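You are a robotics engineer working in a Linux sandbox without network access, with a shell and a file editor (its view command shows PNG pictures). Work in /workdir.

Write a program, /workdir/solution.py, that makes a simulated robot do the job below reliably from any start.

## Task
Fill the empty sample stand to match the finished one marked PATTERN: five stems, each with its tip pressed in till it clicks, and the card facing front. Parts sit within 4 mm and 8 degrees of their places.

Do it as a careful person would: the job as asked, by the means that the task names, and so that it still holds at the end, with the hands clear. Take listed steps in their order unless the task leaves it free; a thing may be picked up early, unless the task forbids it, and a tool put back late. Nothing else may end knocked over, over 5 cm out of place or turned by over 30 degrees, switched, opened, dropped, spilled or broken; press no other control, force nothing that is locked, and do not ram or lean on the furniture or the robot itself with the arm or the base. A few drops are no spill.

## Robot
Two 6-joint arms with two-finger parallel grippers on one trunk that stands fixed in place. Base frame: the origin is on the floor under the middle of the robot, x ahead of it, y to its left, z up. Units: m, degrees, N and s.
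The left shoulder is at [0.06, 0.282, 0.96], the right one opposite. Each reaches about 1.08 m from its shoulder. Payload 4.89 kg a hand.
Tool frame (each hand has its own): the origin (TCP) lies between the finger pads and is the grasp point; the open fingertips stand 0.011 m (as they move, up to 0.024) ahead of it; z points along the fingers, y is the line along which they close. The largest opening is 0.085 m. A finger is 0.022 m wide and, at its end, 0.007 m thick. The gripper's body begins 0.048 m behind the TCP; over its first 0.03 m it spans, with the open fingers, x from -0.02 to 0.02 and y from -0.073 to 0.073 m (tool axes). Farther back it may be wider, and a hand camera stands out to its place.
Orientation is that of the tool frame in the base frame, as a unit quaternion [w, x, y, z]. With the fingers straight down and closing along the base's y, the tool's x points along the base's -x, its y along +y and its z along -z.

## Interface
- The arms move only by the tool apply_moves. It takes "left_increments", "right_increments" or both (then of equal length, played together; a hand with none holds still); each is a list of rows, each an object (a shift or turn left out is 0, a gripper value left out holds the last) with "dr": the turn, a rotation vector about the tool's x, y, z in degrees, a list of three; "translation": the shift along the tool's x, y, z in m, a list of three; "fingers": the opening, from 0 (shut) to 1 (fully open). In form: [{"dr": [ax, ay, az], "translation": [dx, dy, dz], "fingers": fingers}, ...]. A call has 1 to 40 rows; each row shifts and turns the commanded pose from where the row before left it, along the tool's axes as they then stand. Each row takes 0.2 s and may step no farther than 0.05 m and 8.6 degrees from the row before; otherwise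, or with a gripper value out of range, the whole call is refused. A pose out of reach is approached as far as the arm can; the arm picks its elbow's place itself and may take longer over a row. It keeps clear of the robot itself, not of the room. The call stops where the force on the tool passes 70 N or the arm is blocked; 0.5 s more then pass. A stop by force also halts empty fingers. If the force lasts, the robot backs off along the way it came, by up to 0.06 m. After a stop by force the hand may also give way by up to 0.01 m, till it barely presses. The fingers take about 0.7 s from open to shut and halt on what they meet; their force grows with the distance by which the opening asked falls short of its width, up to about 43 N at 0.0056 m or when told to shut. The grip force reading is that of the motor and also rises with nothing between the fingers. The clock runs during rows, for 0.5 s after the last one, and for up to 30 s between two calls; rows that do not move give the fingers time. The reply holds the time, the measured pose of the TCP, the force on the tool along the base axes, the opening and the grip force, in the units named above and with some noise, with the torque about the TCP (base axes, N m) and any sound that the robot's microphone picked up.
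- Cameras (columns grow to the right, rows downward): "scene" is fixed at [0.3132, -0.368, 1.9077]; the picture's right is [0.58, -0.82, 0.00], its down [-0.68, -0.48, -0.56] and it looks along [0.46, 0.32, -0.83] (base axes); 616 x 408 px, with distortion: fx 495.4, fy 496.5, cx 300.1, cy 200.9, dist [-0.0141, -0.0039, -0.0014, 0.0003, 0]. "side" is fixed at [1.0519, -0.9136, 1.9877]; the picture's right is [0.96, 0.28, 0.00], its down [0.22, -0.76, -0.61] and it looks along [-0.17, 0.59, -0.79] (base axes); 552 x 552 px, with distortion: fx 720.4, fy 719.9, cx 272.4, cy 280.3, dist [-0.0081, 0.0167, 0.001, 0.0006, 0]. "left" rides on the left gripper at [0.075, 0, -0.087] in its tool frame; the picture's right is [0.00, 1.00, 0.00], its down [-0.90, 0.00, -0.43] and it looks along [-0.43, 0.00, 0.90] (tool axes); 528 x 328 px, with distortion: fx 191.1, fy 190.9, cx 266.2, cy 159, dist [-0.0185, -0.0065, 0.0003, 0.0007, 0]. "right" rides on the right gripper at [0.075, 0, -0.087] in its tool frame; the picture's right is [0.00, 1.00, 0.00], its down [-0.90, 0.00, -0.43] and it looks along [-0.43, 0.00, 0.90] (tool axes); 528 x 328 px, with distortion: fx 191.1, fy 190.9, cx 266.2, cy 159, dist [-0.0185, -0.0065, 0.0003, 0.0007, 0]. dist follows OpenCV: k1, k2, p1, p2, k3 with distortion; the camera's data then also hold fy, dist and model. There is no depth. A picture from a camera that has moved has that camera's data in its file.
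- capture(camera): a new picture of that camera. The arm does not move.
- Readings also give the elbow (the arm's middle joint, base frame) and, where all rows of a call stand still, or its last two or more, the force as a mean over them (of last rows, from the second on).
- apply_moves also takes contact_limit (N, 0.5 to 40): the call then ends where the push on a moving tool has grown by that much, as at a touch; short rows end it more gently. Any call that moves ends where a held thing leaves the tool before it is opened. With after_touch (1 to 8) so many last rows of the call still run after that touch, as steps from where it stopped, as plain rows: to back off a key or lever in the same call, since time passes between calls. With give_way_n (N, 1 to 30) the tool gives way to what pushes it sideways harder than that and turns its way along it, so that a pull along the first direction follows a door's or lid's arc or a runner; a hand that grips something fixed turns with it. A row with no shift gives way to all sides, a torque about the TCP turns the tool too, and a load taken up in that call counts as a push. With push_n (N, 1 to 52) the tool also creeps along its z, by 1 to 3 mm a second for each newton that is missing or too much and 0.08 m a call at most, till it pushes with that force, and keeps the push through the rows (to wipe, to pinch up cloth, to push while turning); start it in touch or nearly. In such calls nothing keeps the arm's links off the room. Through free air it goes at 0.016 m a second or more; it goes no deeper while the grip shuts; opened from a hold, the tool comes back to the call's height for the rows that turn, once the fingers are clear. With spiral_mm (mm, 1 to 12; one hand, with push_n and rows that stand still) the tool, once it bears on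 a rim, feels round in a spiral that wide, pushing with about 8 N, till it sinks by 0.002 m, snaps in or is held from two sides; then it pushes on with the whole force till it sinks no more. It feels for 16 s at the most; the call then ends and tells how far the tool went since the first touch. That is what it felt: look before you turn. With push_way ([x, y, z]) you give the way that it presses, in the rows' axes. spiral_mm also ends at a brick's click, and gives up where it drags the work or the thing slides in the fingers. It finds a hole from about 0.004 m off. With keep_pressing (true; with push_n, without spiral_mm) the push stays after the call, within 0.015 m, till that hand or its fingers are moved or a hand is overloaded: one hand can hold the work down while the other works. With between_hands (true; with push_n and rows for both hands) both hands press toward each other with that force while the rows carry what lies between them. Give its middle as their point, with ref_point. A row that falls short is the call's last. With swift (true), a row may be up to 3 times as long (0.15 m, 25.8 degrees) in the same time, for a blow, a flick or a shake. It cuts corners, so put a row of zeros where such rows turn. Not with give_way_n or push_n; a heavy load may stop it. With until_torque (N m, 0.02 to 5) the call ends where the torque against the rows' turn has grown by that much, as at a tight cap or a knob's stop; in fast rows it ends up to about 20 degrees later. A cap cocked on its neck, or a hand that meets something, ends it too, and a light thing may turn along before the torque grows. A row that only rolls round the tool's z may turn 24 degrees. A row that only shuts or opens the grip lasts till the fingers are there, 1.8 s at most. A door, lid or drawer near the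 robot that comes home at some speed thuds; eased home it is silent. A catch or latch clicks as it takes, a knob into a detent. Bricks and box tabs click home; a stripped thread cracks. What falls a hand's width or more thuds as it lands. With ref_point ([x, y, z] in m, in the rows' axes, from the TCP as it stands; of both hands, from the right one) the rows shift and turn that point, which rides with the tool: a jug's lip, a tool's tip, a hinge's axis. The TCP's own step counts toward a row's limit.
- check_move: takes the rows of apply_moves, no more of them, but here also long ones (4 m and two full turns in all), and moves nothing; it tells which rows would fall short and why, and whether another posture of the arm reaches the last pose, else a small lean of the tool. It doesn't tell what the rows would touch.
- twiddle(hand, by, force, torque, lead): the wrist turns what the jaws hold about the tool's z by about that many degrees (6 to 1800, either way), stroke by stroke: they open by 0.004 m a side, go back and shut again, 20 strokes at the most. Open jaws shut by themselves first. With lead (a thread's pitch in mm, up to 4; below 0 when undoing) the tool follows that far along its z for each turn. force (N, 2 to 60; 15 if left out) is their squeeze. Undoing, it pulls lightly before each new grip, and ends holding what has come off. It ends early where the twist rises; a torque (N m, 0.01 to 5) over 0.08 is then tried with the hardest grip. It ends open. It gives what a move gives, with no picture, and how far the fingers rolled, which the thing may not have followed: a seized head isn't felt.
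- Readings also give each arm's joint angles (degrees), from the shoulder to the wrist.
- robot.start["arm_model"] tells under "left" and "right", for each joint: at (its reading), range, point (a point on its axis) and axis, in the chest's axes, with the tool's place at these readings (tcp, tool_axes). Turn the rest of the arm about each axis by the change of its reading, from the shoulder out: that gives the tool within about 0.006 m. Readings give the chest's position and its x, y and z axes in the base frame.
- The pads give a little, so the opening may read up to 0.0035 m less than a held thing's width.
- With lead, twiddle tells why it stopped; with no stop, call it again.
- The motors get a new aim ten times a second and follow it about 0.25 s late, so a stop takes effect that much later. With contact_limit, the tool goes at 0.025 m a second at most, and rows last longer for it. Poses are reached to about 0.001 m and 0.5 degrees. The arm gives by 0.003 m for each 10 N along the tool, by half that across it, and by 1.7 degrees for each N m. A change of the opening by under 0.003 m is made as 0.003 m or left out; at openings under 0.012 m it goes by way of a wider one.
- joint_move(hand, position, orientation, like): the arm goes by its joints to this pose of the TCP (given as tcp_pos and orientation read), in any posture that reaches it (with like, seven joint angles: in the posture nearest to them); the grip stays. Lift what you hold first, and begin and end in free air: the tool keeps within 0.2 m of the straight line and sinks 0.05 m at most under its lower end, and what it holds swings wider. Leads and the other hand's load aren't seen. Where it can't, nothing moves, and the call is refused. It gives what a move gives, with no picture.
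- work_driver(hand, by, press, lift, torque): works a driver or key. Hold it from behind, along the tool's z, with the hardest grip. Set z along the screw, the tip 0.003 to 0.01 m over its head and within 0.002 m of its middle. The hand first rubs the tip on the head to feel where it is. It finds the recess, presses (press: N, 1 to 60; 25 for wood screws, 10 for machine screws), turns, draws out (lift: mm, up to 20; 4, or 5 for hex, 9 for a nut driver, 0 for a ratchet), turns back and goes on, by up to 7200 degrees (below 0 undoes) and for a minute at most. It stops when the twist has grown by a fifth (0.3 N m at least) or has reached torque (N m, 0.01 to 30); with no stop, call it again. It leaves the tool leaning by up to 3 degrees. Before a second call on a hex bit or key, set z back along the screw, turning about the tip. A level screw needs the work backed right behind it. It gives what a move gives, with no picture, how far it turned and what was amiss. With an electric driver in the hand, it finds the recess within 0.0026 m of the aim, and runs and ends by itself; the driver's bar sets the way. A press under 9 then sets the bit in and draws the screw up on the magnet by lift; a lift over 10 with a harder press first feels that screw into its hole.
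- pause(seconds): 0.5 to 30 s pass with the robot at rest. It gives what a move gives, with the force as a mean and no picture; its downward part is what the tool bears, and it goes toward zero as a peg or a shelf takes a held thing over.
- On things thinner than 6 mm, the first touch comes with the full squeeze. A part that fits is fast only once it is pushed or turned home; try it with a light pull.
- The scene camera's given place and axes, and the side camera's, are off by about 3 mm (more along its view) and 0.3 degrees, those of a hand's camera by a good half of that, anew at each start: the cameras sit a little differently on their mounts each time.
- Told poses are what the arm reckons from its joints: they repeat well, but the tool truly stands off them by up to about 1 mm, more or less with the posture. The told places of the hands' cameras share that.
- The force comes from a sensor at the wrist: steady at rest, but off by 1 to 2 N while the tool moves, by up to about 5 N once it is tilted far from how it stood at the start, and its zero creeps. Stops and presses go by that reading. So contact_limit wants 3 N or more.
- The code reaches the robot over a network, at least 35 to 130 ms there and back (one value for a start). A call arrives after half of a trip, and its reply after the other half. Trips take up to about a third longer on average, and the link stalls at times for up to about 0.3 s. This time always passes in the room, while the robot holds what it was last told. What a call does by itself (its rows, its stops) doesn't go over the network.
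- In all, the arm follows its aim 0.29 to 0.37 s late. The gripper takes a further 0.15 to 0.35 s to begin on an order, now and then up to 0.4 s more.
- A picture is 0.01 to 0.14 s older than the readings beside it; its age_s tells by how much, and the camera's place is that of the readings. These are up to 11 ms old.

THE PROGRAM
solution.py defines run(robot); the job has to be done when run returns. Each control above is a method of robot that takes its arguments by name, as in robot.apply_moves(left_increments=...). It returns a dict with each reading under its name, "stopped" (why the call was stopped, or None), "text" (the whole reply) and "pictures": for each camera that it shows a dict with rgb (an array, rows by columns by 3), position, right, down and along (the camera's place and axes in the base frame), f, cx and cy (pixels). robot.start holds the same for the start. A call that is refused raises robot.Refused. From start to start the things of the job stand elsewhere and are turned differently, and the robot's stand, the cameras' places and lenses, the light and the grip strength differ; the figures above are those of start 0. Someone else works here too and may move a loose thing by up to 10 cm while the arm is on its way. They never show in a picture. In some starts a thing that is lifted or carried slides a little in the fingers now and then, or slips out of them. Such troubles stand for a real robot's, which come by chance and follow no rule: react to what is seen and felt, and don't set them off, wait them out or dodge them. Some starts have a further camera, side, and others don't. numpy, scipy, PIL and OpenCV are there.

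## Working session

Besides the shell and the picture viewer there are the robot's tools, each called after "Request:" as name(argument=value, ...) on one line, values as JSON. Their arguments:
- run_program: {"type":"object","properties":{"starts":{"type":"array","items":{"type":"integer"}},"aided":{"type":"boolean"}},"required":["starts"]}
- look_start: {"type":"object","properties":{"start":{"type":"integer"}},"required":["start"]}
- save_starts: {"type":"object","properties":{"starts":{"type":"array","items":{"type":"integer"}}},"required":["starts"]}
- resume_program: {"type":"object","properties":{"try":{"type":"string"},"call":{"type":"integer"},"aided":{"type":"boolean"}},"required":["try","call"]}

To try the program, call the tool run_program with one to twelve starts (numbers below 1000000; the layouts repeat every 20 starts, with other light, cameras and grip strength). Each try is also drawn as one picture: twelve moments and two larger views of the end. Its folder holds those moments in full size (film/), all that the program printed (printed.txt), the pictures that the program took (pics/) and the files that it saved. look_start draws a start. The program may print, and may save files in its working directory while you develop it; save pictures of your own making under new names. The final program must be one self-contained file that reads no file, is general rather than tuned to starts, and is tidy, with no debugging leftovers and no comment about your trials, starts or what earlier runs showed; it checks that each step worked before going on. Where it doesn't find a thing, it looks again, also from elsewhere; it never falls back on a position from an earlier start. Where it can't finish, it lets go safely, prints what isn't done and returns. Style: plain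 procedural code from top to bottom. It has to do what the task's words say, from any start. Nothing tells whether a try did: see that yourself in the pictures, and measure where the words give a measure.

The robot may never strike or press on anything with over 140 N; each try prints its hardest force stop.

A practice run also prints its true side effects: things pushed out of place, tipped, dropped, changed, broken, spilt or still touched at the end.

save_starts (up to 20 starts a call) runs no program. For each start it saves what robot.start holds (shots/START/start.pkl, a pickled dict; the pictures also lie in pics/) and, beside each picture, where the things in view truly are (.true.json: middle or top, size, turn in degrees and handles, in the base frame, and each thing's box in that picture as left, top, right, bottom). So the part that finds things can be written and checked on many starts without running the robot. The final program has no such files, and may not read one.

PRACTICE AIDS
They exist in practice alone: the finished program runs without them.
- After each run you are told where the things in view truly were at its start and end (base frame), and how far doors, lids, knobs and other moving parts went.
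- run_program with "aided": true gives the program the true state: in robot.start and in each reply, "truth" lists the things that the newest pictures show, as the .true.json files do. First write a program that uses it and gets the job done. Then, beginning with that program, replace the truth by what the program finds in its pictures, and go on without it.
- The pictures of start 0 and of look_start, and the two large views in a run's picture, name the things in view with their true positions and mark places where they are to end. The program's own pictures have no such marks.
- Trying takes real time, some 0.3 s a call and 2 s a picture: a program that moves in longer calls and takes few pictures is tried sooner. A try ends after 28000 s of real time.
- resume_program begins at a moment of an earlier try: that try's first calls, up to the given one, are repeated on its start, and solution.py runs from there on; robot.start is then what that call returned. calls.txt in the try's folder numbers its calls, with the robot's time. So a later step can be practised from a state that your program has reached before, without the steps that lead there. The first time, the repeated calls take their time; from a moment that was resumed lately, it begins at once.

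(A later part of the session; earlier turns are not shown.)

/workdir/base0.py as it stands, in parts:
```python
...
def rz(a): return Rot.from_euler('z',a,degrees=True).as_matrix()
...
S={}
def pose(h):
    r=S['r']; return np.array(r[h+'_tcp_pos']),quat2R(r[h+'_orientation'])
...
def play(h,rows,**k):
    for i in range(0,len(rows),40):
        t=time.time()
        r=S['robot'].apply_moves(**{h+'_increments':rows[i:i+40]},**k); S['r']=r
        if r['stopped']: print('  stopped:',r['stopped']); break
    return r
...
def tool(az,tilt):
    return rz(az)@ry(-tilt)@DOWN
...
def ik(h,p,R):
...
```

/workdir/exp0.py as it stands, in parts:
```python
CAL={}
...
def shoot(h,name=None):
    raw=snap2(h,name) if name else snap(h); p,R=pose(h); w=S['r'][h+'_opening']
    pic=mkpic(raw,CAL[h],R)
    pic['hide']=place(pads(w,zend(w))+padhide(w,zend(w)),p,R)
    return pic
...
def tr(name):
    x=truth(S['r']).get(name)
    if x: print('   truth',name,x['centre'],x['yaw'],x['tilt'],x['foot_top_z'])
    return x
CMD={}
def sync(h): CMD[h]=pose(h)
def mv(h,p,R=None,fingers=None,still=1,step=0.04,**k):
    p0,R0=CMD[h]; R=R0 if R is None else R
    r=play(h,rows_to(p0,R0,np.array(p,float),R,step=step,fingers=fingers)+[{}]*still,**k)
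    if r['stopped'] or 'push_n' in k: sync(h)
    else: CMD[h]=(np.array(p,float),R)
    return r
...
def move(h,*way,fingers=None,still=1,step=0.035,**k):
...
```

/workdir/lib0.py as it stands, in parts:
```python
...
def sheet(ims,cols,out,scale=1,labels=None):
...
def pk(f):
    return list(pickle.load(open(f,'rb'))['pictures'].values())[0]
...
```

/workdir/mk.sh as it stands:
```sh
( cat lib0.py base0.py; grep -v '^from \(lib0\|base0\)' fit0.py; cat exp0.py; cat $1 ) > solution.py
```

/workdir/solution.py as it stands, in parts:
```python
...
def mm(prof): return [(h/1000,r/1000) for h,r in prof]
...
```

Request:
resume_program(try="010_start2", call=136, aided=true)

```text
start 2: the program crashed; ended at 279 s after 81 calls; force stops 0; side effects: head mascara is still touched; picture: runs/011_start2/film.png
truly, at the start (base frame, m): empty sample stand middle [0.699, -0.033, 0.765], turned -85.0 degrees; header card middle [0.706, -0.28, 0.808], turned -90.0 degrees; pink sample stem middle [0.553, 0.172, 0.784], turned -88.0 degrees; white sample stem middle [0.548, 0.311, 0.784], turned -88.0 degrees; blue sample stem middle [0.554, 0.126, 0.784], turned -88.0 degrees; gold sample stem middle [0.549, 0.264, 0.784], turned -88.0 degrees; green sample stem middle [0.551, 0.218, 0.784], turned -88.0 degrees; mascara brush middle [0.517, -0.076, 0.754], turned -149.0 degrees; silicone tip middle [0.631, -0.364, 0.773], turned -90.0 degrees; large flocked tip middle [0.631, -0.322, 0.774], turned -90.0 degrees; steel ball tip middle [0.631, -0.28, 0.771], turned -90.0 degrees; lip brush middle [0.686, -0.463, 0.754], turned -78.0 degrees; stem board middle [0.551, 0.218, 0.756], turned -88.0 degrees; tip board middle [0.666, -0.28, 0.765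], turned -90.0 degrees; pattern stand middle [0.69, 0.247, 0.803], turned -90.0 degrees; right press trigger middle [0.798, 0.073, 0.785], slid to -0.0 (shut 0.0, open 0.003)
truly, at the end (base frame, m): empty sample stand middle [0.7, -0.032, 0.765], turned -86.0 degrees; header card middle [0.706, -0.28, 0.808], turned -90.0 degrees; pink sample stem middle [0.691, 0.039, 0.796], turned -79.0 degrees; white sample stem middle [0.683, 0.009, 0.785], turned -100.0 degrees; blue sample stem middle [0.686, -0.034, 0.785], turned -96.0 degrees; gold sample stem middle [0.689, -0.076, 0.785], turned -90.0 degrees; green sample stem middle [0.692, -0.117, 0.785], turned -88.0 degrees; mascara brush middle [0.675, 0.049, 0.839], turned -121.0 degrees; silicone tip middle [0.631, -0.364, 0.773], turned -90.0 degrees; large flocked tip middle [0.631, -0.322, 0.774], turned -90.0 degrees; steel ball tip middle [0.631, -0.28, 0.771], turned -90.0 degrees; lip brush middle [0.686, -0.463, 0.754], turned -78.0 degrees; right press trigger middle [0.798, 0.073, 0.785], slid to -0.0 (shut 0.0, open 0.003); stem board middle [0.551, 0.216, 0.756], turned -88.0 degrees; staking pin middle [0.835, 0.005, 0.796], slid to -0.0 (shut 0.0, open 0.006); pattern stand middle [0.69, 0.247, 0.803], turned -90.0 degrees
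truly, parts that move: right press trigger slides from 0 (shut) to 3 (open) mm: -0 at the start, -0 to -0 on the way, -0 at the end; staking pin slides from 0 (shut) to 6 (open) mm: -0 at the start, -0 to -0 on the way, -0 at the end
0 start -0.6 0.2 end -0.1 0.2 2.3:0.4 0.3:0.7 -0.2:1.2 -1.5:3.1 -2.0:4.2 -2.5:6.3 -3.9:7.2 None
0.8 start 0.8 1.3 end 1.0 1.3 6.5:2.9 6.2:4.0 6.1:5.9 5.7:9.4 None
1.6 start 1.3 1.0 end 1.1 1.3 6.6:2.3 6.3:4.5 5.9:7.7 None
2.4 start 2.3 0.7 end 2.4 1.4 6.7:2.7 6.6:5.1 6.4:6.9 None
3.2 start 2.2 0.7 end 2.2 1.5 6.6:1.7 6.2:4.4 6.1:7.0 None
4 start 3.9 0.4 end 3.8 1.0 6.7:2.5 6.5:4.6 6.5:6.9 None
-0.8 start -0.9 0.9 end -0.8 0.7 6.6:2.0 6.2:5.9 6.0:8.1 None
-1.6 start -0.9 0.9 end -0.9 1.4 6.5:1.1 6.3:3.2 6.0:7.0 None
-2.4 start -2.9 0.8 end -2.3 1.7 6.7:2.7 6.3:5.1 5.7:8.0 None
-3.2 start -3.4 -0.0 end -3.5 -0.1 1.6:0.5 0.0:0.1 -0.9:-0.2 -2.9:0.1 -4.4:0.2 -5.3:0.5 -7.3:-0.4 None
-4 start -4.0 0.6 end -3.6 -0.4 2.0:-0.2 0.9:0.3 -1.1:-0.4 -2.1:0.1 -4.3:0.3 -5.1:0.2 -6.8:0.0 None
Traceback (most recent call last):
  File "solution.py", line 352, in run
    shoot(h,'x'); tr('mascara brush'); tr('pink sample stem')
    ~~~~~^^^^^^^
  File "solution.py", line 272, in shoot
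    pic=mkpic(raw,CAL[h],R)
                  ~~~^^^
KeyError: 'right'
```

```bash
cd /workdir && cat > e5.py <<'EOF'
def run(robot):
    S['robot']=robot;S['r']=robot.start; CAL['right']=np.array([0.00164,-0.00039,-0.00079])
    h='right'; R=tool(35,49.3); P=np.array([0.6607,0.0391,0.8385])
    ex=rz(35)@[1,0,0]; ey=rz(35)@[0,1,0]; sync(h)
    mv(h,P+[0,0,0.004],R)
    for o in [(5,0),(-5,0),(4,0),(-4,0),(3,0),(-3,0),(0,3),(0,-3),(2.4,0),(-2.4,0),(0,2.4),(0,-2.4),(1.9,0),(-1.9,0),(0,1.9),(0,-1.9),(1.4,0),(-1.4,0),(0,1.4),(0,-1.4),(1,0),(-1,0)]:
        Q=P+(ex*o[0]+ey*o[1])/1000
        mv(h,Q+[0,0,0.004]); mv(h,Q); p0=pose(h)[0]; F0=S['r'][h+'_ft_force'][2]; out=[]
        for k in range(14):
            mv(h,CMD[h][0]-[0,0,0.0015],still=2); F=S['r'][h+'_ft_force'][2]-F0; z=pose(h)[0][2]; out.append('%.1f:%.1f'%((z-0.835)*1000,F))
            if F>12 or (z<0.831 and F<2) or 'heard' in S['r']: break
        d=(pose(h)[0]-P)*1000
        print(o,'start %.1f %.1f'%((p0-P)@ex*1000,(p0-P)@ey*1000),'end %.1f %.1f'%(d@ex,d@ey),*out,S['r'].get('heard'))
        if 'heard' in S['r']: break
        mv(h,Q+[0,0,0.004]); shoot(h); tr('mascara brush'); tr('pink sample stem')
EOF
sh mk.sh e5.py
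```

```text
(no output)
```

Request:
resume_program(try="010_start2", call=136, aided=true)

```text
start 2: the program ran to its end; ended at 448 s after 237 calls; force stops 0; side effects: head mascara is still touched; picture: runs/012_start2/film.png
truly, at the start (base frame, m): empty sample stand middle [0.699, -0.033, 0.765], turned -85.0 degrees; header card middle [0.706, -0.28, 0.808], turned -90.0 degrees; pink sample stem middle [0.553, 0.172, 0.784], turned -88.0 degrees; white sample stem middle [0.548, 0.311, 0.784], turned -88.0 degrees; blue sample stem middle [0.554, 0.126, 0.784], turned -88.0 degrees; gold sample stem middle [0.549, 0.264, 0.784], turned -88.0 degrees; green sample stem middle [0.551, 0.218, 0.784], turned -88.0 degrees; mascara brush middle [0.517, -0.076, 0.754], turned -149.0 degrees; silicone tip middle [0.631, -0.364, 0.773], turned -90.0 degrees; large flocked tip middle [0.631, -0.322, 0.774], turned -90.0 degrees; steel ball tip middle [0.631, -0.28, 0.771], turned -90.0 degrees; lip brush middle [0.686, -0.463, 0.754], turned -78.0 degrees; stem board middle [0.551, 0.218, 0.756], turned -88.0 degrees; tip board middle [0.666, -0.28, 0.765], turned -90.0 degrees; pattern stand middle [0.69, 0.247, 0.803], turned -90.0 degrees; right press trigger middle [0.798, 0.073, 0.785], slid to -0.0 (shut 0.0, open 0.003)
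truly, at the end (base frame, m): empty sample stand middle [0.703, -0.057, 0.765], turned -84.0 degrees; header card middle [0.706, -0.28, 0.808], turned -90.0 degrees; pink sample stem middle [0.68, 0.043, 0.781], turned -125.0 degrees; white sample stem middle [0.685, -0.016, 0.785], turned -99.0 degrees; blue sample stem middle [0.689, -0.058, 0.785], turned -94.0 degrees; gold sample stem middle [0.693, -0.099, 0.785], turned -89.0 degrees; green sample stem middle [0.697, -0.141, 0.785], turned -87.0 degrees; mascara brush middle [0.683, 0.054, 0.841], turned -122.0 degrees; silicone tip middle [0.631, -0.364, 0.773], turned -90.0 degrees; large flocked tip middle [0.631, -0.322, 0.774], turned -90.0 degrees; steel ball tip middle [0.631, -0.28, 0.771], turned -90.0 degrees; lip brush middle [0.686, -0.463, 0.754], turned -78.0 degrees; right press trigger middle [0.798, 0.073, 0.785], slid to -0.0 (shut 0.0, open 0.003); stem board middle [0.551, 0.216, 0.756], turned -88.0 degrees; staking pin middle [0.835, 0.005, 0.796], slid to -0.0 (shut 0.0, open 0.006); pattern stand middle [0.69, 0.247, 0.803], turned -90.0 degrees
truly, parts that move: right press trigger slides from 0 (shut) to 3 (open) mm: -0 at the start, -0 to -0 on the way, -0 at the end; staking pin slides from 0 (shut) to 6 (open) mm: -0 at the start, -0 to -0 on the way, -0 at the end
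uth pink sample stem [0.684, 0.045, 0.797] -90.0 17 [0.768, 0.827]
(1.9, 0) start 5.5 0.3 end 6.8 1.8 7.0:1.4 6.8:3.4 6.4:6.8 6.1:9.2 5.9:10.4 5.5:11.5 4.8:13.6 None
   truth mascara brush [0.683, 0.054, 0.84] -121.0 2 [0.822, 0.859]
   truth pink sample stem [0.683, 0.044, 0.797] -92.0 23 [0.768, 0.826]
(-1.9, 0) start 2.1 0.4 end 2.7 1.6 7.1:2.3 6.8:5.5 6.5:7.2 6.2:10.2 6.0:11.9 5.7:13.6 None
   truth mascara brush [0.68, 0.052, 0.84] -121.0 2 [0.822, 0.858]
   truth pink sample stem [0.681, 0.043, 0.797] -92.0 21 [0.768, 0.826]
(0, 1.9) start 4.1 2.4 end 4.0 2.2 6.5:1.0 6.4:2.9 5.7:5.4 5.4:7.8 5.0:8.8 4.8:10.7 -4.4:-3.9 None
   truth mascara brush [0.68, 0.055, 0.84] -121.0 2 [0.822, 0.859]
   truth pink sample stem [0.68, 0.043, 0.781] -124.0 72 [0.762, 0.8]
(0, -1.9) start 3.6 -2.2 end 4.1 -2.0 4.5:0.1 2.8:0.3 1.8:-0.1 -0.1:-0.6 -0.9:-0.1 -3.0:0.3 -4.1:0.5 None
   truth mascara brush [0.683, 0.052, 0.841] -121.0 2 [0.823, 0.859]
   truth pink sample stem [0.68, 0.043, 0.781] -124.0 72 [0.762, 0.8]
(1.4, 0) start 5.7 0.0 end 6.0 0.1 4.8:0.5 2.9:0.7 1.8:1.0 0.3:0.9 -1.1:0.8 -2.3:0.9 -4.3:1.2 None
   truth mascara brush [0.683, 0.055, 0.841] -121.0 2 [0.823, 0.859]
   truth pink sample stem [0.68, 0.043, 0.781] -125.0 72 [0.761, 0.8]
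(-1.4, 0) start 3.0 -0.4 end 3.3 0.0 4.6:0.6 3.6:0.7 2.1:0.7 0.3:0.7 -0.7:0.6 -2.5:0.5 -4.2:0.1 None
   truth mascara brush [0.681, 0.053, 0.841] -121.0 2 [0.823, 0.859]
   truth pink sample stem [0.68, 0.043, 0.781] -125.0 72 [0.761, 0.8]
(0, 1.4) start 4.4 1.7 end 6.0 1.2 5.5:-0.9 3.2:-1.0 2.5:-0.2 0.2:-0.8 -0.6:-0.5 -2.8:-0.8 -3.7:-0.3 -5.6:-0.4 None
   truth mascara brush [0.682, 0.055, 0.841] -122.0 2 [0.823, 0.86]
   truth pink sample stem [0.68, 0.043, 0.781] -125.0 72 [0.761, 0.8]
(0, -1.4) start 5.2 -1.1 end 5.2 -1.7 4.7:0.3 4.0:0.1 1.8:-0.5 0.7:0.5 -1.0:0.9 -2.4:0.1 -4.0:-0.3 -4.9:0.5 None
   truth mascara brush [0.683, 0.053, 0.841] -122.0 2 [0.823, 0.859]
   truth pink sample stem [0.68, 0.043, 0.781] -125.0 72 [0.761, 0.8]
(1, 0) start 6.4 0.4 end 6.4 0.0 5.1:-0.1 3.6:-0.1 2.7:0.2 0.6:0.0 -0.5:0.0 -2.5:0.3 -3.6:0.1 -5.5:-0.5 None
   truth mascara brush [0.684, 0.055, 0.841] -122.0 1 [0.823, 0.859]
   truth pink sample stem [0.68, 0.043, 0.781] -125.0 72 [0.761, 0.8]
(-1, 0) start 5.2 0.4 end 5.3 0.4 5.7:0.2 3.8:0.1 2.7:-0.1 0.7:-0.1 -0.1:-0.2 -2.6:0.3 -3.5:-0.1 -5.1:0.6 None
   truth mascara brush [0.683, 0.054, 0.841] -122.0 1 [0.823, 0.859]
   truth pink sample stem [0.68, 0.043, 0.781] -125.0 72 [0.761, 0.8]
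```

```bash
cd /workdir && head -36 runs/012_start2/printed.txt | cut -c1-220
```

```text
(5, 0) start 4.7 0.5 end 4.9 0.1 2.4:0.2 0.3:0.1 -0.5:-0.3 -2.8:0.7 -3.8:0.3 -5.4:0.4 None
   truth mascara brush [0.682, 0.054, 0.838] -120.0 2 [0.82, 0.856]
   truth pink sample stem [0.679, 0.051, 0.785] -88.0 0 [0.758, 0.812]
(-5, 0) start -4.8 -0.1 end -4.7 -0.1 2.4:-0.4 0.6:-0.2 -0.4:-0.1 -2.0:0.0 -3.3:0.4 -5.4:0.7 None
   truth mascara brush [0.675, 0.048, 0.838] -120.0 2 [0.82, 0.856]
   truth pink sample stem [0.679, 0.051, 0.785] -88.0 0 [0.758, 0.812]
(4, 0) start 4.4 -0.0 end 4.3 -0.3 2.0:1.1 1.2:0.6 -0.5:0.3 -1.5:0.9 -3.7:0.6 -4.7:0.8 None
   truth mascara brush [0.682, 0.053, 0.839] -121.0 2 [0.82, 0.857]
   truth pink sample stem [0.678, 0.051, 0.785] -88.0 0 [0.758, 0.812]
(-4, 0) start -3.4 -0.1 end -3.3 -0.3 2.9:-0.1 0.9:-0.9 -0.2:-0.3 -0.9:2.5 -1.1:4.1 -1.2:5.7 -1.6:9.4 -1.7:11.5 -1.8:14.9 None
   truth mascara brush [0.676, 0.05, 0.839] -121.0 2 [0.821, 0.857]
   truth pink sample stem [0.679, 0.051, 0.785] -88.0 0 [0.758, 0.812]
(3, 0) start 4.4 -0.2 end 4.0 -0.1 3.1:-0.3 1.2:0.5 0.5:0.6 -1.7:0.5 -2.6:0.8 -4.6:0.3 None
   truth mascara brush [0.682, 0.053, 0.839] -121.0 2 [0.821, 0.857]
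   truth pink sample stem [0.678, 0.051, 0.785] -88.0 0 [0.758, 0.812]
(-3, 0) start -1.8 0.3 end -1.4 0.1 3.4:0.2 1.3:0.5 0.4:0.2 -0.9:1.4 -1.1:3.5 -1.2:5.6 -1.4:7.1 -1.7:10.8 -1.8:12.9 None
   truth mascara brush [0.677, 0.05, 0.839] -121.0 2 [0.821, 0.858]
   truth pink sample stem [0.681, 0.049, 0.797] -90.0 11 [0.768, 0.826]
(0, 3) start 1.8 2.8 end 1.4 4.3 7.1:2.7 6.8:4.7 6.6:6.9 6.2:10.0 5.7:12.4 None
   truth mascara brush [0.678, 0.055, 0.839] -121.0 2 [0.821, 0.858]
   truth pink sample stem [0.683, 0.052, 0.797] -89.0 14 [0.768, 0.826]
(0, -3) start 2.0 -2.5 end 1.6 -2.0 7.5:1.8 7.1:5.2 6.8:7.5 6.6:9.4 6.3:11.5 5.9:14.7 None
   truth mascara brush [0.682, 0.05, 0.839] -121.0 2 [0.821, 0.858]
   truth pink sample stem [0.686, 0.047, 0.797] -89.0 13 [0.768, 0.826]
(2.4, 0) start 4.6 0.1 end 4.5 0.7 7.7:2.6 7.3:4.9 6.9:9.3 6.6:10.9 6.5:13.0 None
   truth mascara brush [0.682, 0.054, 0.84] -121.0 2 [0.822, 0.858]
   truth pink sample stem [0.686, 0.049, 0.798] -89.0 17 [0.768, 0.827]
(-2.4, 0) start 0.1 0.7 end 0.9 1.8 7.2:1.9 6.7:6.1 6.6:7.2 6.4:8.6 6.0:12.3 None
   truth mascara brush [0.678, 0.051, 0.84] -121.0 2 [0.822, 0.858]
   truth pink sample stem [0.683, 0.046, 0.798] -90.0 17 [0.768, 0.827]
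(0, 2.4) start 2.7 2.6 end 2.7 4.2 6.8:2.6 6.2:6.3 6.0:8.2 5.7:10.0 5.5:11.8 5.2:13.2 None
   truth mascara brush [0.679, 0.055, 0.84] -121.0 2 [0.821, 0.858]
   truth pink sample stem [0.683, 0.047, 0.796] -91.0 20 [0.767, 0.826]
(0, -2.4) start 3.1 -1.7 end 3.6 -1.0 7.3:1.9 6.9:4.8 6.8:7.5 6.5:8.6 6.2:11.8 6.1:13.4 None
   truth mascara brush [0.682, 0.051, 0.84] -121.0 2 [0.822, 0.858]
   truth pink sample stem [0.684, 0.045, 0.797] -90.0 17 [0.768, 0.827]
```

```bash
cd /workdir && cat > e6.py <<'EOF'
def run(robot):
    S['robot']=robot;S['r']=robot.start
    h='right'; R=tool(35,49.3); P=np.array([0.66,-0.1,0.95])
    move(h,(P,R))
    def mean(tag):
        ps=[]
        for i in range(4):
            play(h,[{'translation':[0,0,0.004]},{'translation':[0,0,-0.004]},{},{}]); ps.append(pose(h)[0])
        print(tag,np.round(R.T@(np.mean(ps,0)-P)*1000,2),np.round(Rot.from_matrix(R.T@pose(h)[1]).as_rotvec(degrees=True),2))
    mean('start')
    play(h,[{'translation':[0.00014,0,0]}]*40); play(h,[{'translation':[-0.0056,0,0]}]); mean('40 rows of .14 in one call')
    for i in range(30): play(h,[{'translation':[0.00014,0,0]}])
    play(h,[{'translation':[-0.0042,0,0]}]); mean('30 calls of .14')
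    for i in range(30): play(h,[{'translation':[0.0011,0,0.001]}])
    play(h,[{'translation':[-0.033,0,-0.03]}]); mean('30 calls of 1.1,1.0')
    for i in range(30): play(h,[{}])
    mean('30 still calls')
    play(h,[{'dr':[0,0,0.14]}]*40); play(h,[{'dr':[0,0,-5.6]}]); mean('40 rows of .14deg')
    play(h,[{'dr':[0,0,0.104]}]*40); play(h,[{'dr':[0,0,-4.16]}]); mean('40 rows of .104deg')
EOF
sh mk.sh e6.py
```

```text
(no output)
```

Request:
run_program(starts=[2])

```text
start 2: the program ran to its end; ended at 160 s after 127 calls; force stops 0; side effects: none; picture: runs/013_start2/film.png
truly, at the start (base frame, m): empty sample stand middle [0.699, -0.033, 0.765], turned -85.0 degrees; header card middle [0.706, -0.28, 0.808], turned -90.0 degrees; pink sample stem middle [0.553, 0.172, 0.784], turned -88.0 degrees; white sample stem middle [0.548, 0.311, 0.784], turned -88.0 degrees; blue sample stem middle [0.554, 0.126, 0.784], turned -88.0 degrees; gold sample stem middle [0.549, 0.264, 0.784], turned -88.0 degrees; green sample stem middle [0.551, 0.218, 0.784], turned -88.0 degrees; mascara brush middle [0.517, -0.076, 0.754], turned -149.0 degrees; silicone tip middle [0.631, -0.364, 0.773], turned -90.0 degrees; large flocked tip middle [0.631, -0.322, 0.774], turned -90.0 degrees; steel ball tip middle [0.631, -0.28, 0.771], turned -90.0 degrees; lip brush middle [0.686, -0.463, 0.754], turned -78.0 degrees; stem board middle [0.551, 0.218, 0.756], turned -88.0 degrees; tip board middle [0.666, -0.28, 0.765], turned -90.0 degrees; pattern stand middle [0.69, 0.247, 0.803], turned -90.0 degrees; right press trigger middle [0.798, 0.073, 0.785], slid to -0.0 (shut 0.0, open 0.003)
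truly, at the end (base frame, m): empty sample stand middle [0.699, -0.033, 0.765], turned -85.0 degrees; header card middle [0.706, -0.28, 0.808], turned -90.0 degrees; pink sample stem middle [0.553, 0.172, 0.784], turned -88.0 degrees; white sample stem middle [0.548, 0.311, 0.784], turned -88.0 degrees; blue sample stem middle [0.554, 0.126, 0.784], turned -88.0 degrees; gold sample stem middle [0.549, 0.264, 0.784], turned -88.0 degrees; green sample stem middle [0.551, 0.218, 0.784], turned -88.0 degrees; mascara brush middle [0.517, -0.076, 0.754], turned -149.0 degrees; silicone tip middle [0.631, -0.364, 0.773], turned -90.0 degrees; large flocked tip middle [0.631, -0.322, 0.774], turned -90.0 degrees; steel ball tip middle [0.631, -0.28, 0.771], turned -90.0 degrees; lip brush middle [0.686, -0.463, 0.754], turned -78.0 degrees; tip board middle [0.666, -0.28, 0.765], turned -90.0 degrees; right press trigger middle [0.798, 0.073, 0.785], slid to -0.0 (shut 0.0, open 0.003); finished wand middle [0.847, -0.231, 0.763], turned 88.0 degrees; finished wand middle [0.847, -0.264, 0.763], turned 92.0 degrees
truly, parts that move: right press trigger slides from 0 (shut) to 3 (open) mm: -0 at the start, -0 to -0 on the way, -0 at the end
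start [-0.22 -0.07 -0.01] [ 0.24 -0.09  0.05]
40 rows of .14 in one call [-1.81  0.11  0.07] [ 0.24 -0.09  0.05]
30 calls of .14 [-3.02  0.09 -0.06] [ 0.24 -0.09  0.05]
30 calls of 1.1,1.0 [-3.12 -0.06 -0.16] [ 0.24 -0.09  0.05]
30 still calls [-3.15 -0.17  0.03] [ 0.24 -0.09  0.05]
40 rows of .14deg [-3.08  0.05 -0.1 ] [0.21 0.01 0.07]
40 rows of .104deg [-3.18  0.01  0.01] [-0.01  0.11 -0.07]
```

```bash
cd /workdir && python3 - <<'EOF'
from lib0 import *
a=pk('runs/010_start2/obs2_0.pkl'); b=pk('runs/010_start2/tip2.pkl'); c=pk('runs/010_start2/own2_0.pkl'); d=pk('runs/007_start2/st25.pkl')
print(a['position'],b['position'],c['position'],d['position'])
sheet([p['rgb'][::-1,::-1] for p in (a,b,c,d)],2,'v/a.png',1.5)
EOF
```

```text
[0.538  0.1118 0.8843] [ 0.4844 -0.3216  0.8429] [ 0.586  -0.1023  0.8731] [ 0.5831 -0.0338  0.9116]
```

View /workdir/v/a.png

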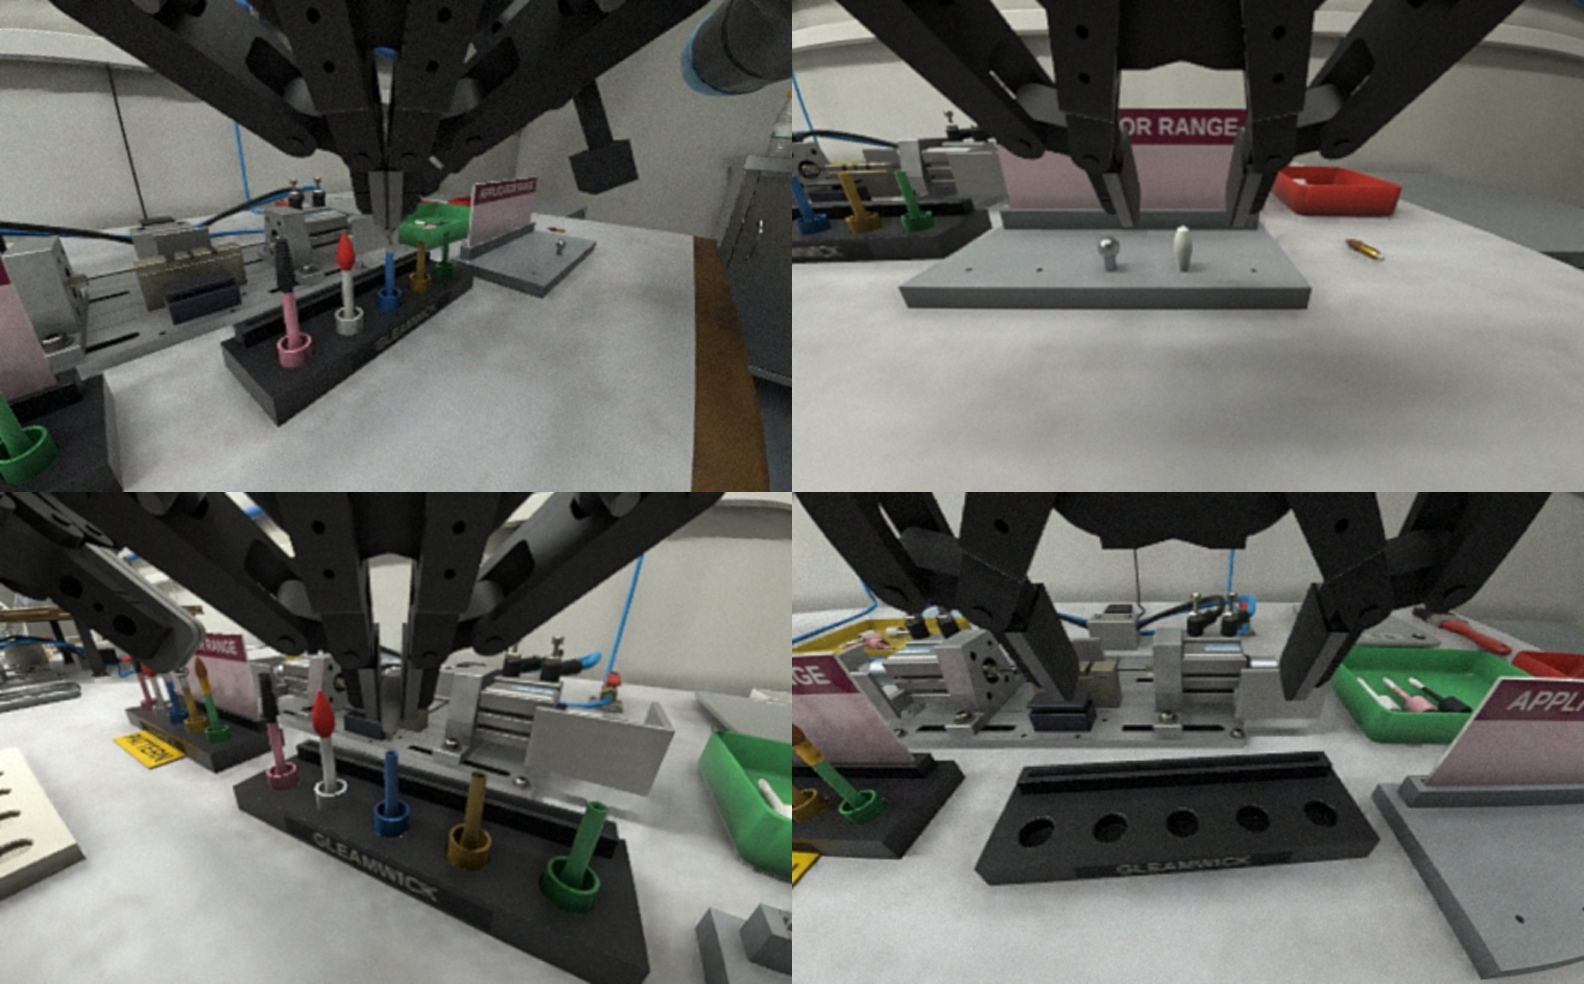

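```bash
mkdir -p /workdir/src && cd /workdir/src && cat > p1.py <<'EOF'
"""Fill the empty sample stand to match the one marked PATTERN.

Lengths are in metres and angles in degrees.  A pose is (position, rotation matrix) in the base
frame; a "spot" is (x, y, yaw) of a thing that stands flat on the bench, with its own x pointing
away from the robot.
"""
import itertools
from types import SimpleNamespace

import cv2
import numpy as np
from scipy.optimize import linear_sum_assignment
from scipy.spatial import cKDTree
from scipy.spatial.transform import Rotation

# ---------------------------------------------------------------- geometry

UP = np.array([0.0, 0.0, 1.0])
FINGERS_DOWN = np.diag([-1.0, 1.0, -1.0])
BENCH = 0.75
SAFE_HEIGHT = 0.92


class Setback(Exception):
    """A step did not work out; the job goes on after a fresh look."""


def unit(v):
    return np.asarray(v, float) / max(np.linalg.norm(v), 1e-12)


def turn(axis, degrees=1.0):
    return Rotation.from_rotvec(np.asarray(axis, float) * degrees, degrees=True).as_matrix()


def heading(degrees):
    return np.array([np.cos(np.radians(degrees)), np.sin(np.radians(degrees)), 0.0])


def bearing(v):
    return np.degrees(np.arctan2(v[1], v[0]))


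def wrap(degrees):
    return (degrees + 180.0) % 360.0 - 180.0


def swing(a, b):
    """Rotation vector of the shortest turn from direction a to direction b."""
    cross = np.cross(unit(a), unit(b))
    return unit(cross) * np.degrees(np.arctan2(np.linalg.norm(cross), unit(a) @ unit(b)))


def tool(azimuth, tilt, roll=0.0):
    """Fingers down, leaning to point along the azimuth; the camera is on the rear side."""
    return turn(UP, azimuth) @ turn([1, 0, 0], roll) @ turn([0, 1, 0], -tilt) @ FINGERS_DOWN


def on_bench(spot):
    return np.array([spot[0], spot[1], BENCH]), turn(UP, spot[2])


def carry(pose, points):
    return np.asarray(points, float) @ pose[1].T + pose[0]


def local(pose, points):
    return (np.asarray(points, float) - pose[0]) @ pose[1]


def shifted(pose, by):
    return pose[0] + np.asarray(by, float), pose[1]


def grid(*axes):
    return np.array(list(itertools.product(*axes)), float)


def span(reach, step):
    return np.arange(-round(reach / step), round(reach / step) + 1) * step


def block(x, y, z):
    """Corners of a box given in mm."""
    return grid(x, y, z) / 1000


def lathe(*profile, at=(0, 0)):
    """Points of a convex round body from (height, radius) pairs in mm."""
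    return np.array([[at[0] + r * np.cos(a), at[1] + r * np.sin(a), h] for h, r in profile
                     for a in np.arange(24) * np.pi / 12]) / 1000


# ---------------------------------------------------------------- reach and clearance

SIDE = {"left": 1, "right": -1}
OTHER = {"left": "right", "right": "left"}
JOINT_LOW = np.array([-165, -90, 14, -60, 20, -170])
JOINT_HIGH = np.array([165, 105, 160, 268, 160, 170])
FULL_OPENING = 0.085


def posture(hand, pose):
    """Joint angles and the centres of the wrist's housings, or None if out of reach."""
    side, (position, axes) = SIDE[hand], pose
    shoulder = np.array([0.06, side * 0.42, 0.96])
    wrist = position - 0.242 * axes[:, 2]
    away = wrist - shoulder
    if np.hypot(*away[:2]) < 0.2:
        return None
    pan = bearing(away) + side * np.degrees(np.arcsin(0.134 / np.hypot(*away[:2])))
    ahead, across = heading(pan), heading(pan + 90)
    link = unit(np.cross(axes[:, 2], across))
    out, high = (away - 0.1 * link) @ ahead, (away - 0.1 * link)[2]
    bend = (out ** 2 + high ** 2 - 0.425 ** 2 - 0.392 ** 2) / (2 * 0.425 * 0.392)
    if abs(bend) >= 1:
        return None
    elbow = np.arccos(bend)
    lift = np.arctan2(out, high) - np.arctan2(0.392 * np.sin(elbow), 0.425 + 0.392 * bend)
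    level = np.cross(across, link)
    joints = np.degrees([
        -side * np.radians(pan), lift, elbow, lift + elbow - np.arctan2(-link[2], link @ ahead),
        np.pi / 2 + np.arctan2(side * np.cross(level, axes[:, 2]) @ link, level @ axes[:, 2]),
        np.arctan2(side * np.cross(link, axes[:, 0]) @ axes[:, 2], -link @ axes[:, 0])])
    if (joints < JOINT_LOW).any() or (joints > JOINT_HIGH).any():
        return None
    housing = wrist - 0.1 * link
    return joints, np.array([wrist, housing, housing + side * 0.134 * across])


def finger_end(opening):
    """How far the fingertips stand ahead of the TCP."""
    return np.sqrt(0.0571 ** 2 - (opening / 2 - 0.0052) ** 2) - 0.0329


def hand_sections(opening):
    """The gripper as lofts of (z, x from, x to, half width) in mm."""
    end, half = finger_end(opening) * 1000, opening * 500
    return [[(end, -11, 11, half + 8), (end - 5, -11, 11, half + 13), (end - 22, -11, 11, half + 15),
             (end - 25, -17, 17, half + 22), (end - 44, -19, 19, half + 34),
             (-65, -20, 20, 66 + 0.3 * half), (-80, -36, 36, 60), (-95, -39, 39, 42),
             (-200, -42, 42, 42)],
            [(-79, -58, -30, 26), (-121, -58, -30, 26)],
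            [(-79, 40, 104, 15), (-113, 40, 104, 15)]]


def hand_points(opening):
    """Points on the gripper's surface, in the tool frame."""
    points = []
    for loft in hand_sections(opening):
        for a, b in zip(loft, loft[1:]):
            for z, x0, x1, y in np.linspace(a, b, int((a[0] - b[0]) / 10) + 2):
                xs = np.linspace(x0, x1, int((x1 - x0) / 9) + 2)
                ys = np.linspace(-y, y, int(y / 4.5) + 2)
                points += [block(xs, (-y, y), [z]), block((x0, x1), ys, [z])]
    return np.vstack(points)


def prism(spot, x, y, height):
    """An obstacle on the bench: a box given in mm in the frame of a spot."""
    centre = carry(on_bench(spot), [sum(x) / 2000, sum(y) / 2000, 0])
    return [centre[0], centre[1], *heading(spot[2])[:2], (x[1] - x[0]) / 2000, (y[1] - y[0]) / 2000,
            BENCH + height / 1000]


def distance(points, prisms):
    """Distance from each point to the nearest obstacle; negative inside one."""
    x, y, cos, sin, half_x, half_y, top = np.array(prisms).T
    dx, dy = points[:, :1] - x, points[:, 1:2] - y
    gaps = np.array([abs(dx * cos + dy * sin) - half_x, abs(dy * cos - dx * sin) - half_y,
                     points[:, 2:] - top])
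    return (np.linalg.norm(np.maximum(gaps, 0), axis=0) + np.minimum(gaps.max(0), 0)).min(1)


def clearance(hand, pose, shape, prisms):
    """Least gap between the hand and the obstacles; -1 if the pose is out of reach."""
    arm = posture(hand, pose)
    if arm is None or posture(hand, shifted(pose, 0.03 * UP)) is None:
        return -1.0
    points = carry(pose, shape)
    return min(distance(points, prisms).min(), points[shape[:, 2] < -0.04, 2].min() - BENCH,
               distance(arm[1], prisms).min() - 0.07, arm[1][:, 2].min() - BENCH - 0.07)


# ---------------------------------------------------------------- motion

def measured(cell, hand):
    w, x, y, z = cell.reading[hand + "_orientation"]
    return np.array(cell.reading[hand + "_tcp_pos"]), Rotation.from_quat([x, y, z, w]).as_matrix()


def opening(cell, hand):
    return float(np.clip(cell.reading[hand + "_opening"], 0, FULL_OPENING))


def load(cell, hand):
    return cell.reading[hand + "_ft_force"][2]


def lean_and_azimuth(axes):
    lean = swing(-UP, axes[:, 2])
    return lean, bearing((turn(lean, -1) @ axes @ FINGERS_DOWN)[:, 0])


def poses_between(hand, start, goal, step):
    """A straight path on which the wrist rolls the way that keeps it inside its range."""
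    (lean0, azimuth0), (lean1, azimuth1) = lean_and_azimuth(start[1]), lean_and_azimuth(goal[1])
    twist = wrap(azimuth1 - azimuth0)
    first, last = posture(hand, start), posture(hand, goal)
    if first and last:
        change = last[0] - first[0]
        twist += 360 * round((SIDE[hand] * (change[5] - change[0]) - twist) / 360)
    count = int(np.ceil(max(np.linalg.norm(goal[0] - start[0]) / step - 1e-3,
                            (np.linalg.norm(lean1 - lean0) + abs(twist)) / 8, 1)))
    return [(start[0] + (goal[0] - start[0]) * t,
             turn(lean0 + (lean1 - lean0) * t) @ tool(azimuth0 + twist * t, 0))
            for t in np.arange(1, count + 1) / count]


def move(cell, hand, *goals, step=0.03, fingers=None, rest=1, touch=None):
    """Go through the poses in straight lines.  Returns True if a touch ended the move.

    The robot takes rows to 0.1 mm and 0.01 degrees, so the commanded pose is tracked with rows
    that are rounded likewise."""
    path = [cell.aim[hand]]
    for goal in goals:
        path += poses_between(hand, path[-1], goal, step)
    path = path[1:] + [path[-1]] * rest
    options = {"contact_limit": touch} if touch else {}
    for first in range(0, len(path), 40):
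        rows = []
        for position, axes in path[first:first + 40]:
            here, facing = cell.aim[hand]
            shift = np.round((position - here) @ facing, 4)
            spin = np.round(Rotation.from_matrix(facing.T @ axes).as_rotvec(degrees=True), 2)
            cell.aim[hand] = here + facing @ shift, facing @ turn(spin)
            rows.append({"translation": shift.tolist(), "dr": spin.tolist()})
        if fingers is not None:
            rows[0]["fingers"] = min(fingers / FULL_OPENING, 1.0)
        cell.reading = cell.robot.apply_moves(**{hand + "_increments": rows}, **options)
        if cell.reading["stopped"]:
            cell.aim[hand] = measured(cell, hand)
            if touch:
                return True
            raise Setback(f"the {hand} hand's move was cut short: {cell.reading['stopped']}")
    return False


def set_fingers(cell, hand, width):
    move(cell, hand, fingers=width)
    return opening(cell, hand)


def travel(cell, hand, goal, height=SAFE_HEIGHT, fingers=None):
    """Rise clear of everything on the bench, cross over, and come straight down to the goal."""
    def above(pose):
        for z in np.arange(height, pose[0][2], -0.01):
            if posture(hand, (np.r_[pose[0][:2], z], pose[1])):
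                return np.r_[pose[0][:2], z], pose[1]
        return pose

    move(cell, hand, above(cell.aim[hand]), above(goal), goal, fingers=fingers)
    error = measured(cell, hand)[0] - cell.aim[hand][0]
    cell.aim[hand] = shifted(cell.aim[hand], error if np.linalg.norm(error) > 0.002 else error / 2)
    if np.linalg.norm(error) > 0.01:
        raise Setback(f"the {hand} hand fell short of its goal")


def park(cell, hand):
    goal = np.array([0.45, SIDE[hand] * 0.5, 1.0]), tool(0, 0)
    if np.linalg.norm(cell.aim[hand][0] - goal[0]) > 0.01:
        travel(cell, hand, goal, fingers=FULL_OPENING)


EOF
cat > c1.py <<'EOF'
import pickle
def run(robot):
    cell=SimpleNamespace(robot=robot,reading=robot.start,aim={})
    for h in SIDE: cell.aim[h]=measured(cell,h)
    T=robot.start['truth']; T={x['name']:x for x in (T.get('things') if isinstance(T,dict) else T)}
    out={'start':{k:v for k,v in robot.start.items() if k!='pictures'},'startpics':{h:robot.start['pictures'][h] for h in SIDE},'pics':[]}
    def shot(h,tag):
        r=robot.capture(camera=h); out['pics'].append((tag,h,r['pictures'][h],{k:v for k,v in cell.reading.items() if k not in('pictures','truth')},r.get('truth')))
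    sx=T['header card']['centre'][0]
    for h,ys in (('left',(0.3,0.08)),('right',(-0.16,-0.4))):
        for y in ys: travel(cell,h,(np.array([0.58,y,0.98]),tool(0,15))); shot(h,'near')
        if h=='left': move(cell,h,(np.array([0.58,0.3,0.98]),tool(0,15)))
    for h,ys in (('right',(-0.45,-0.2)),('left',(0.28,0.05))):
        for y in ys:
            g=(np.array([sx-0.04,y,0.93]),tool(0,0))
            if not posture(h,g): g=(np.array([sx-0.04,y,0.93]),tool(0,10))
            travel(cell,h,g); shot(h,'far')
        park(cell,h)
    pickle.dump(out,open('survey.pkl','wb'))
EOF
cat p1.py c1.py > ../solution.py; cd ..; python3 -c "
exec(open('solution.py').read())
import base0
p=np.array([.7,-.2,.8]);R=tool(30,40)
print(posture('right',(p,R)),base0.ik('right',p,R),posture('left',(p,R)),base0.ik('left',p,R)); print(len(hand_points(0.02)),finger_end(0),finger_end(0.02),finger_end(0.085))
"
```

```text
(array([  0.93031015,  39.82168204, 116.93141323, 193.00933223,
        71.8013103 , -23.06645023]), array([[ 0.56528576, -0.2777773 ,  0.98538276],
       [ 0.48465837, -0.27908656,  0.92624301],
       [ 0.48683403, -0.4130689 ,  0.92624301]])) [  0.93031015  39.82168204 116.93141323 193.00933223  71.8013103
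 -23.06645023] (array([ 45.14222372,  67.84348392,  45.59693753, 125.58319487,
       128.41085211,  70.89841105]), array([[ 0.56528576, -0.2777773 ,  0.98538276],
       [ 0.49632894, -0.20847729,  0.96434791],
       [ 0.59131616, -0.11396047,  0.96434791]])) [ 45.14222372  67.84348392  45.59693753 125.58319487 128.41085211
  70.89841105]
1576 0.023962729445569174 0.0239978909978217 0.01033332048316437
```

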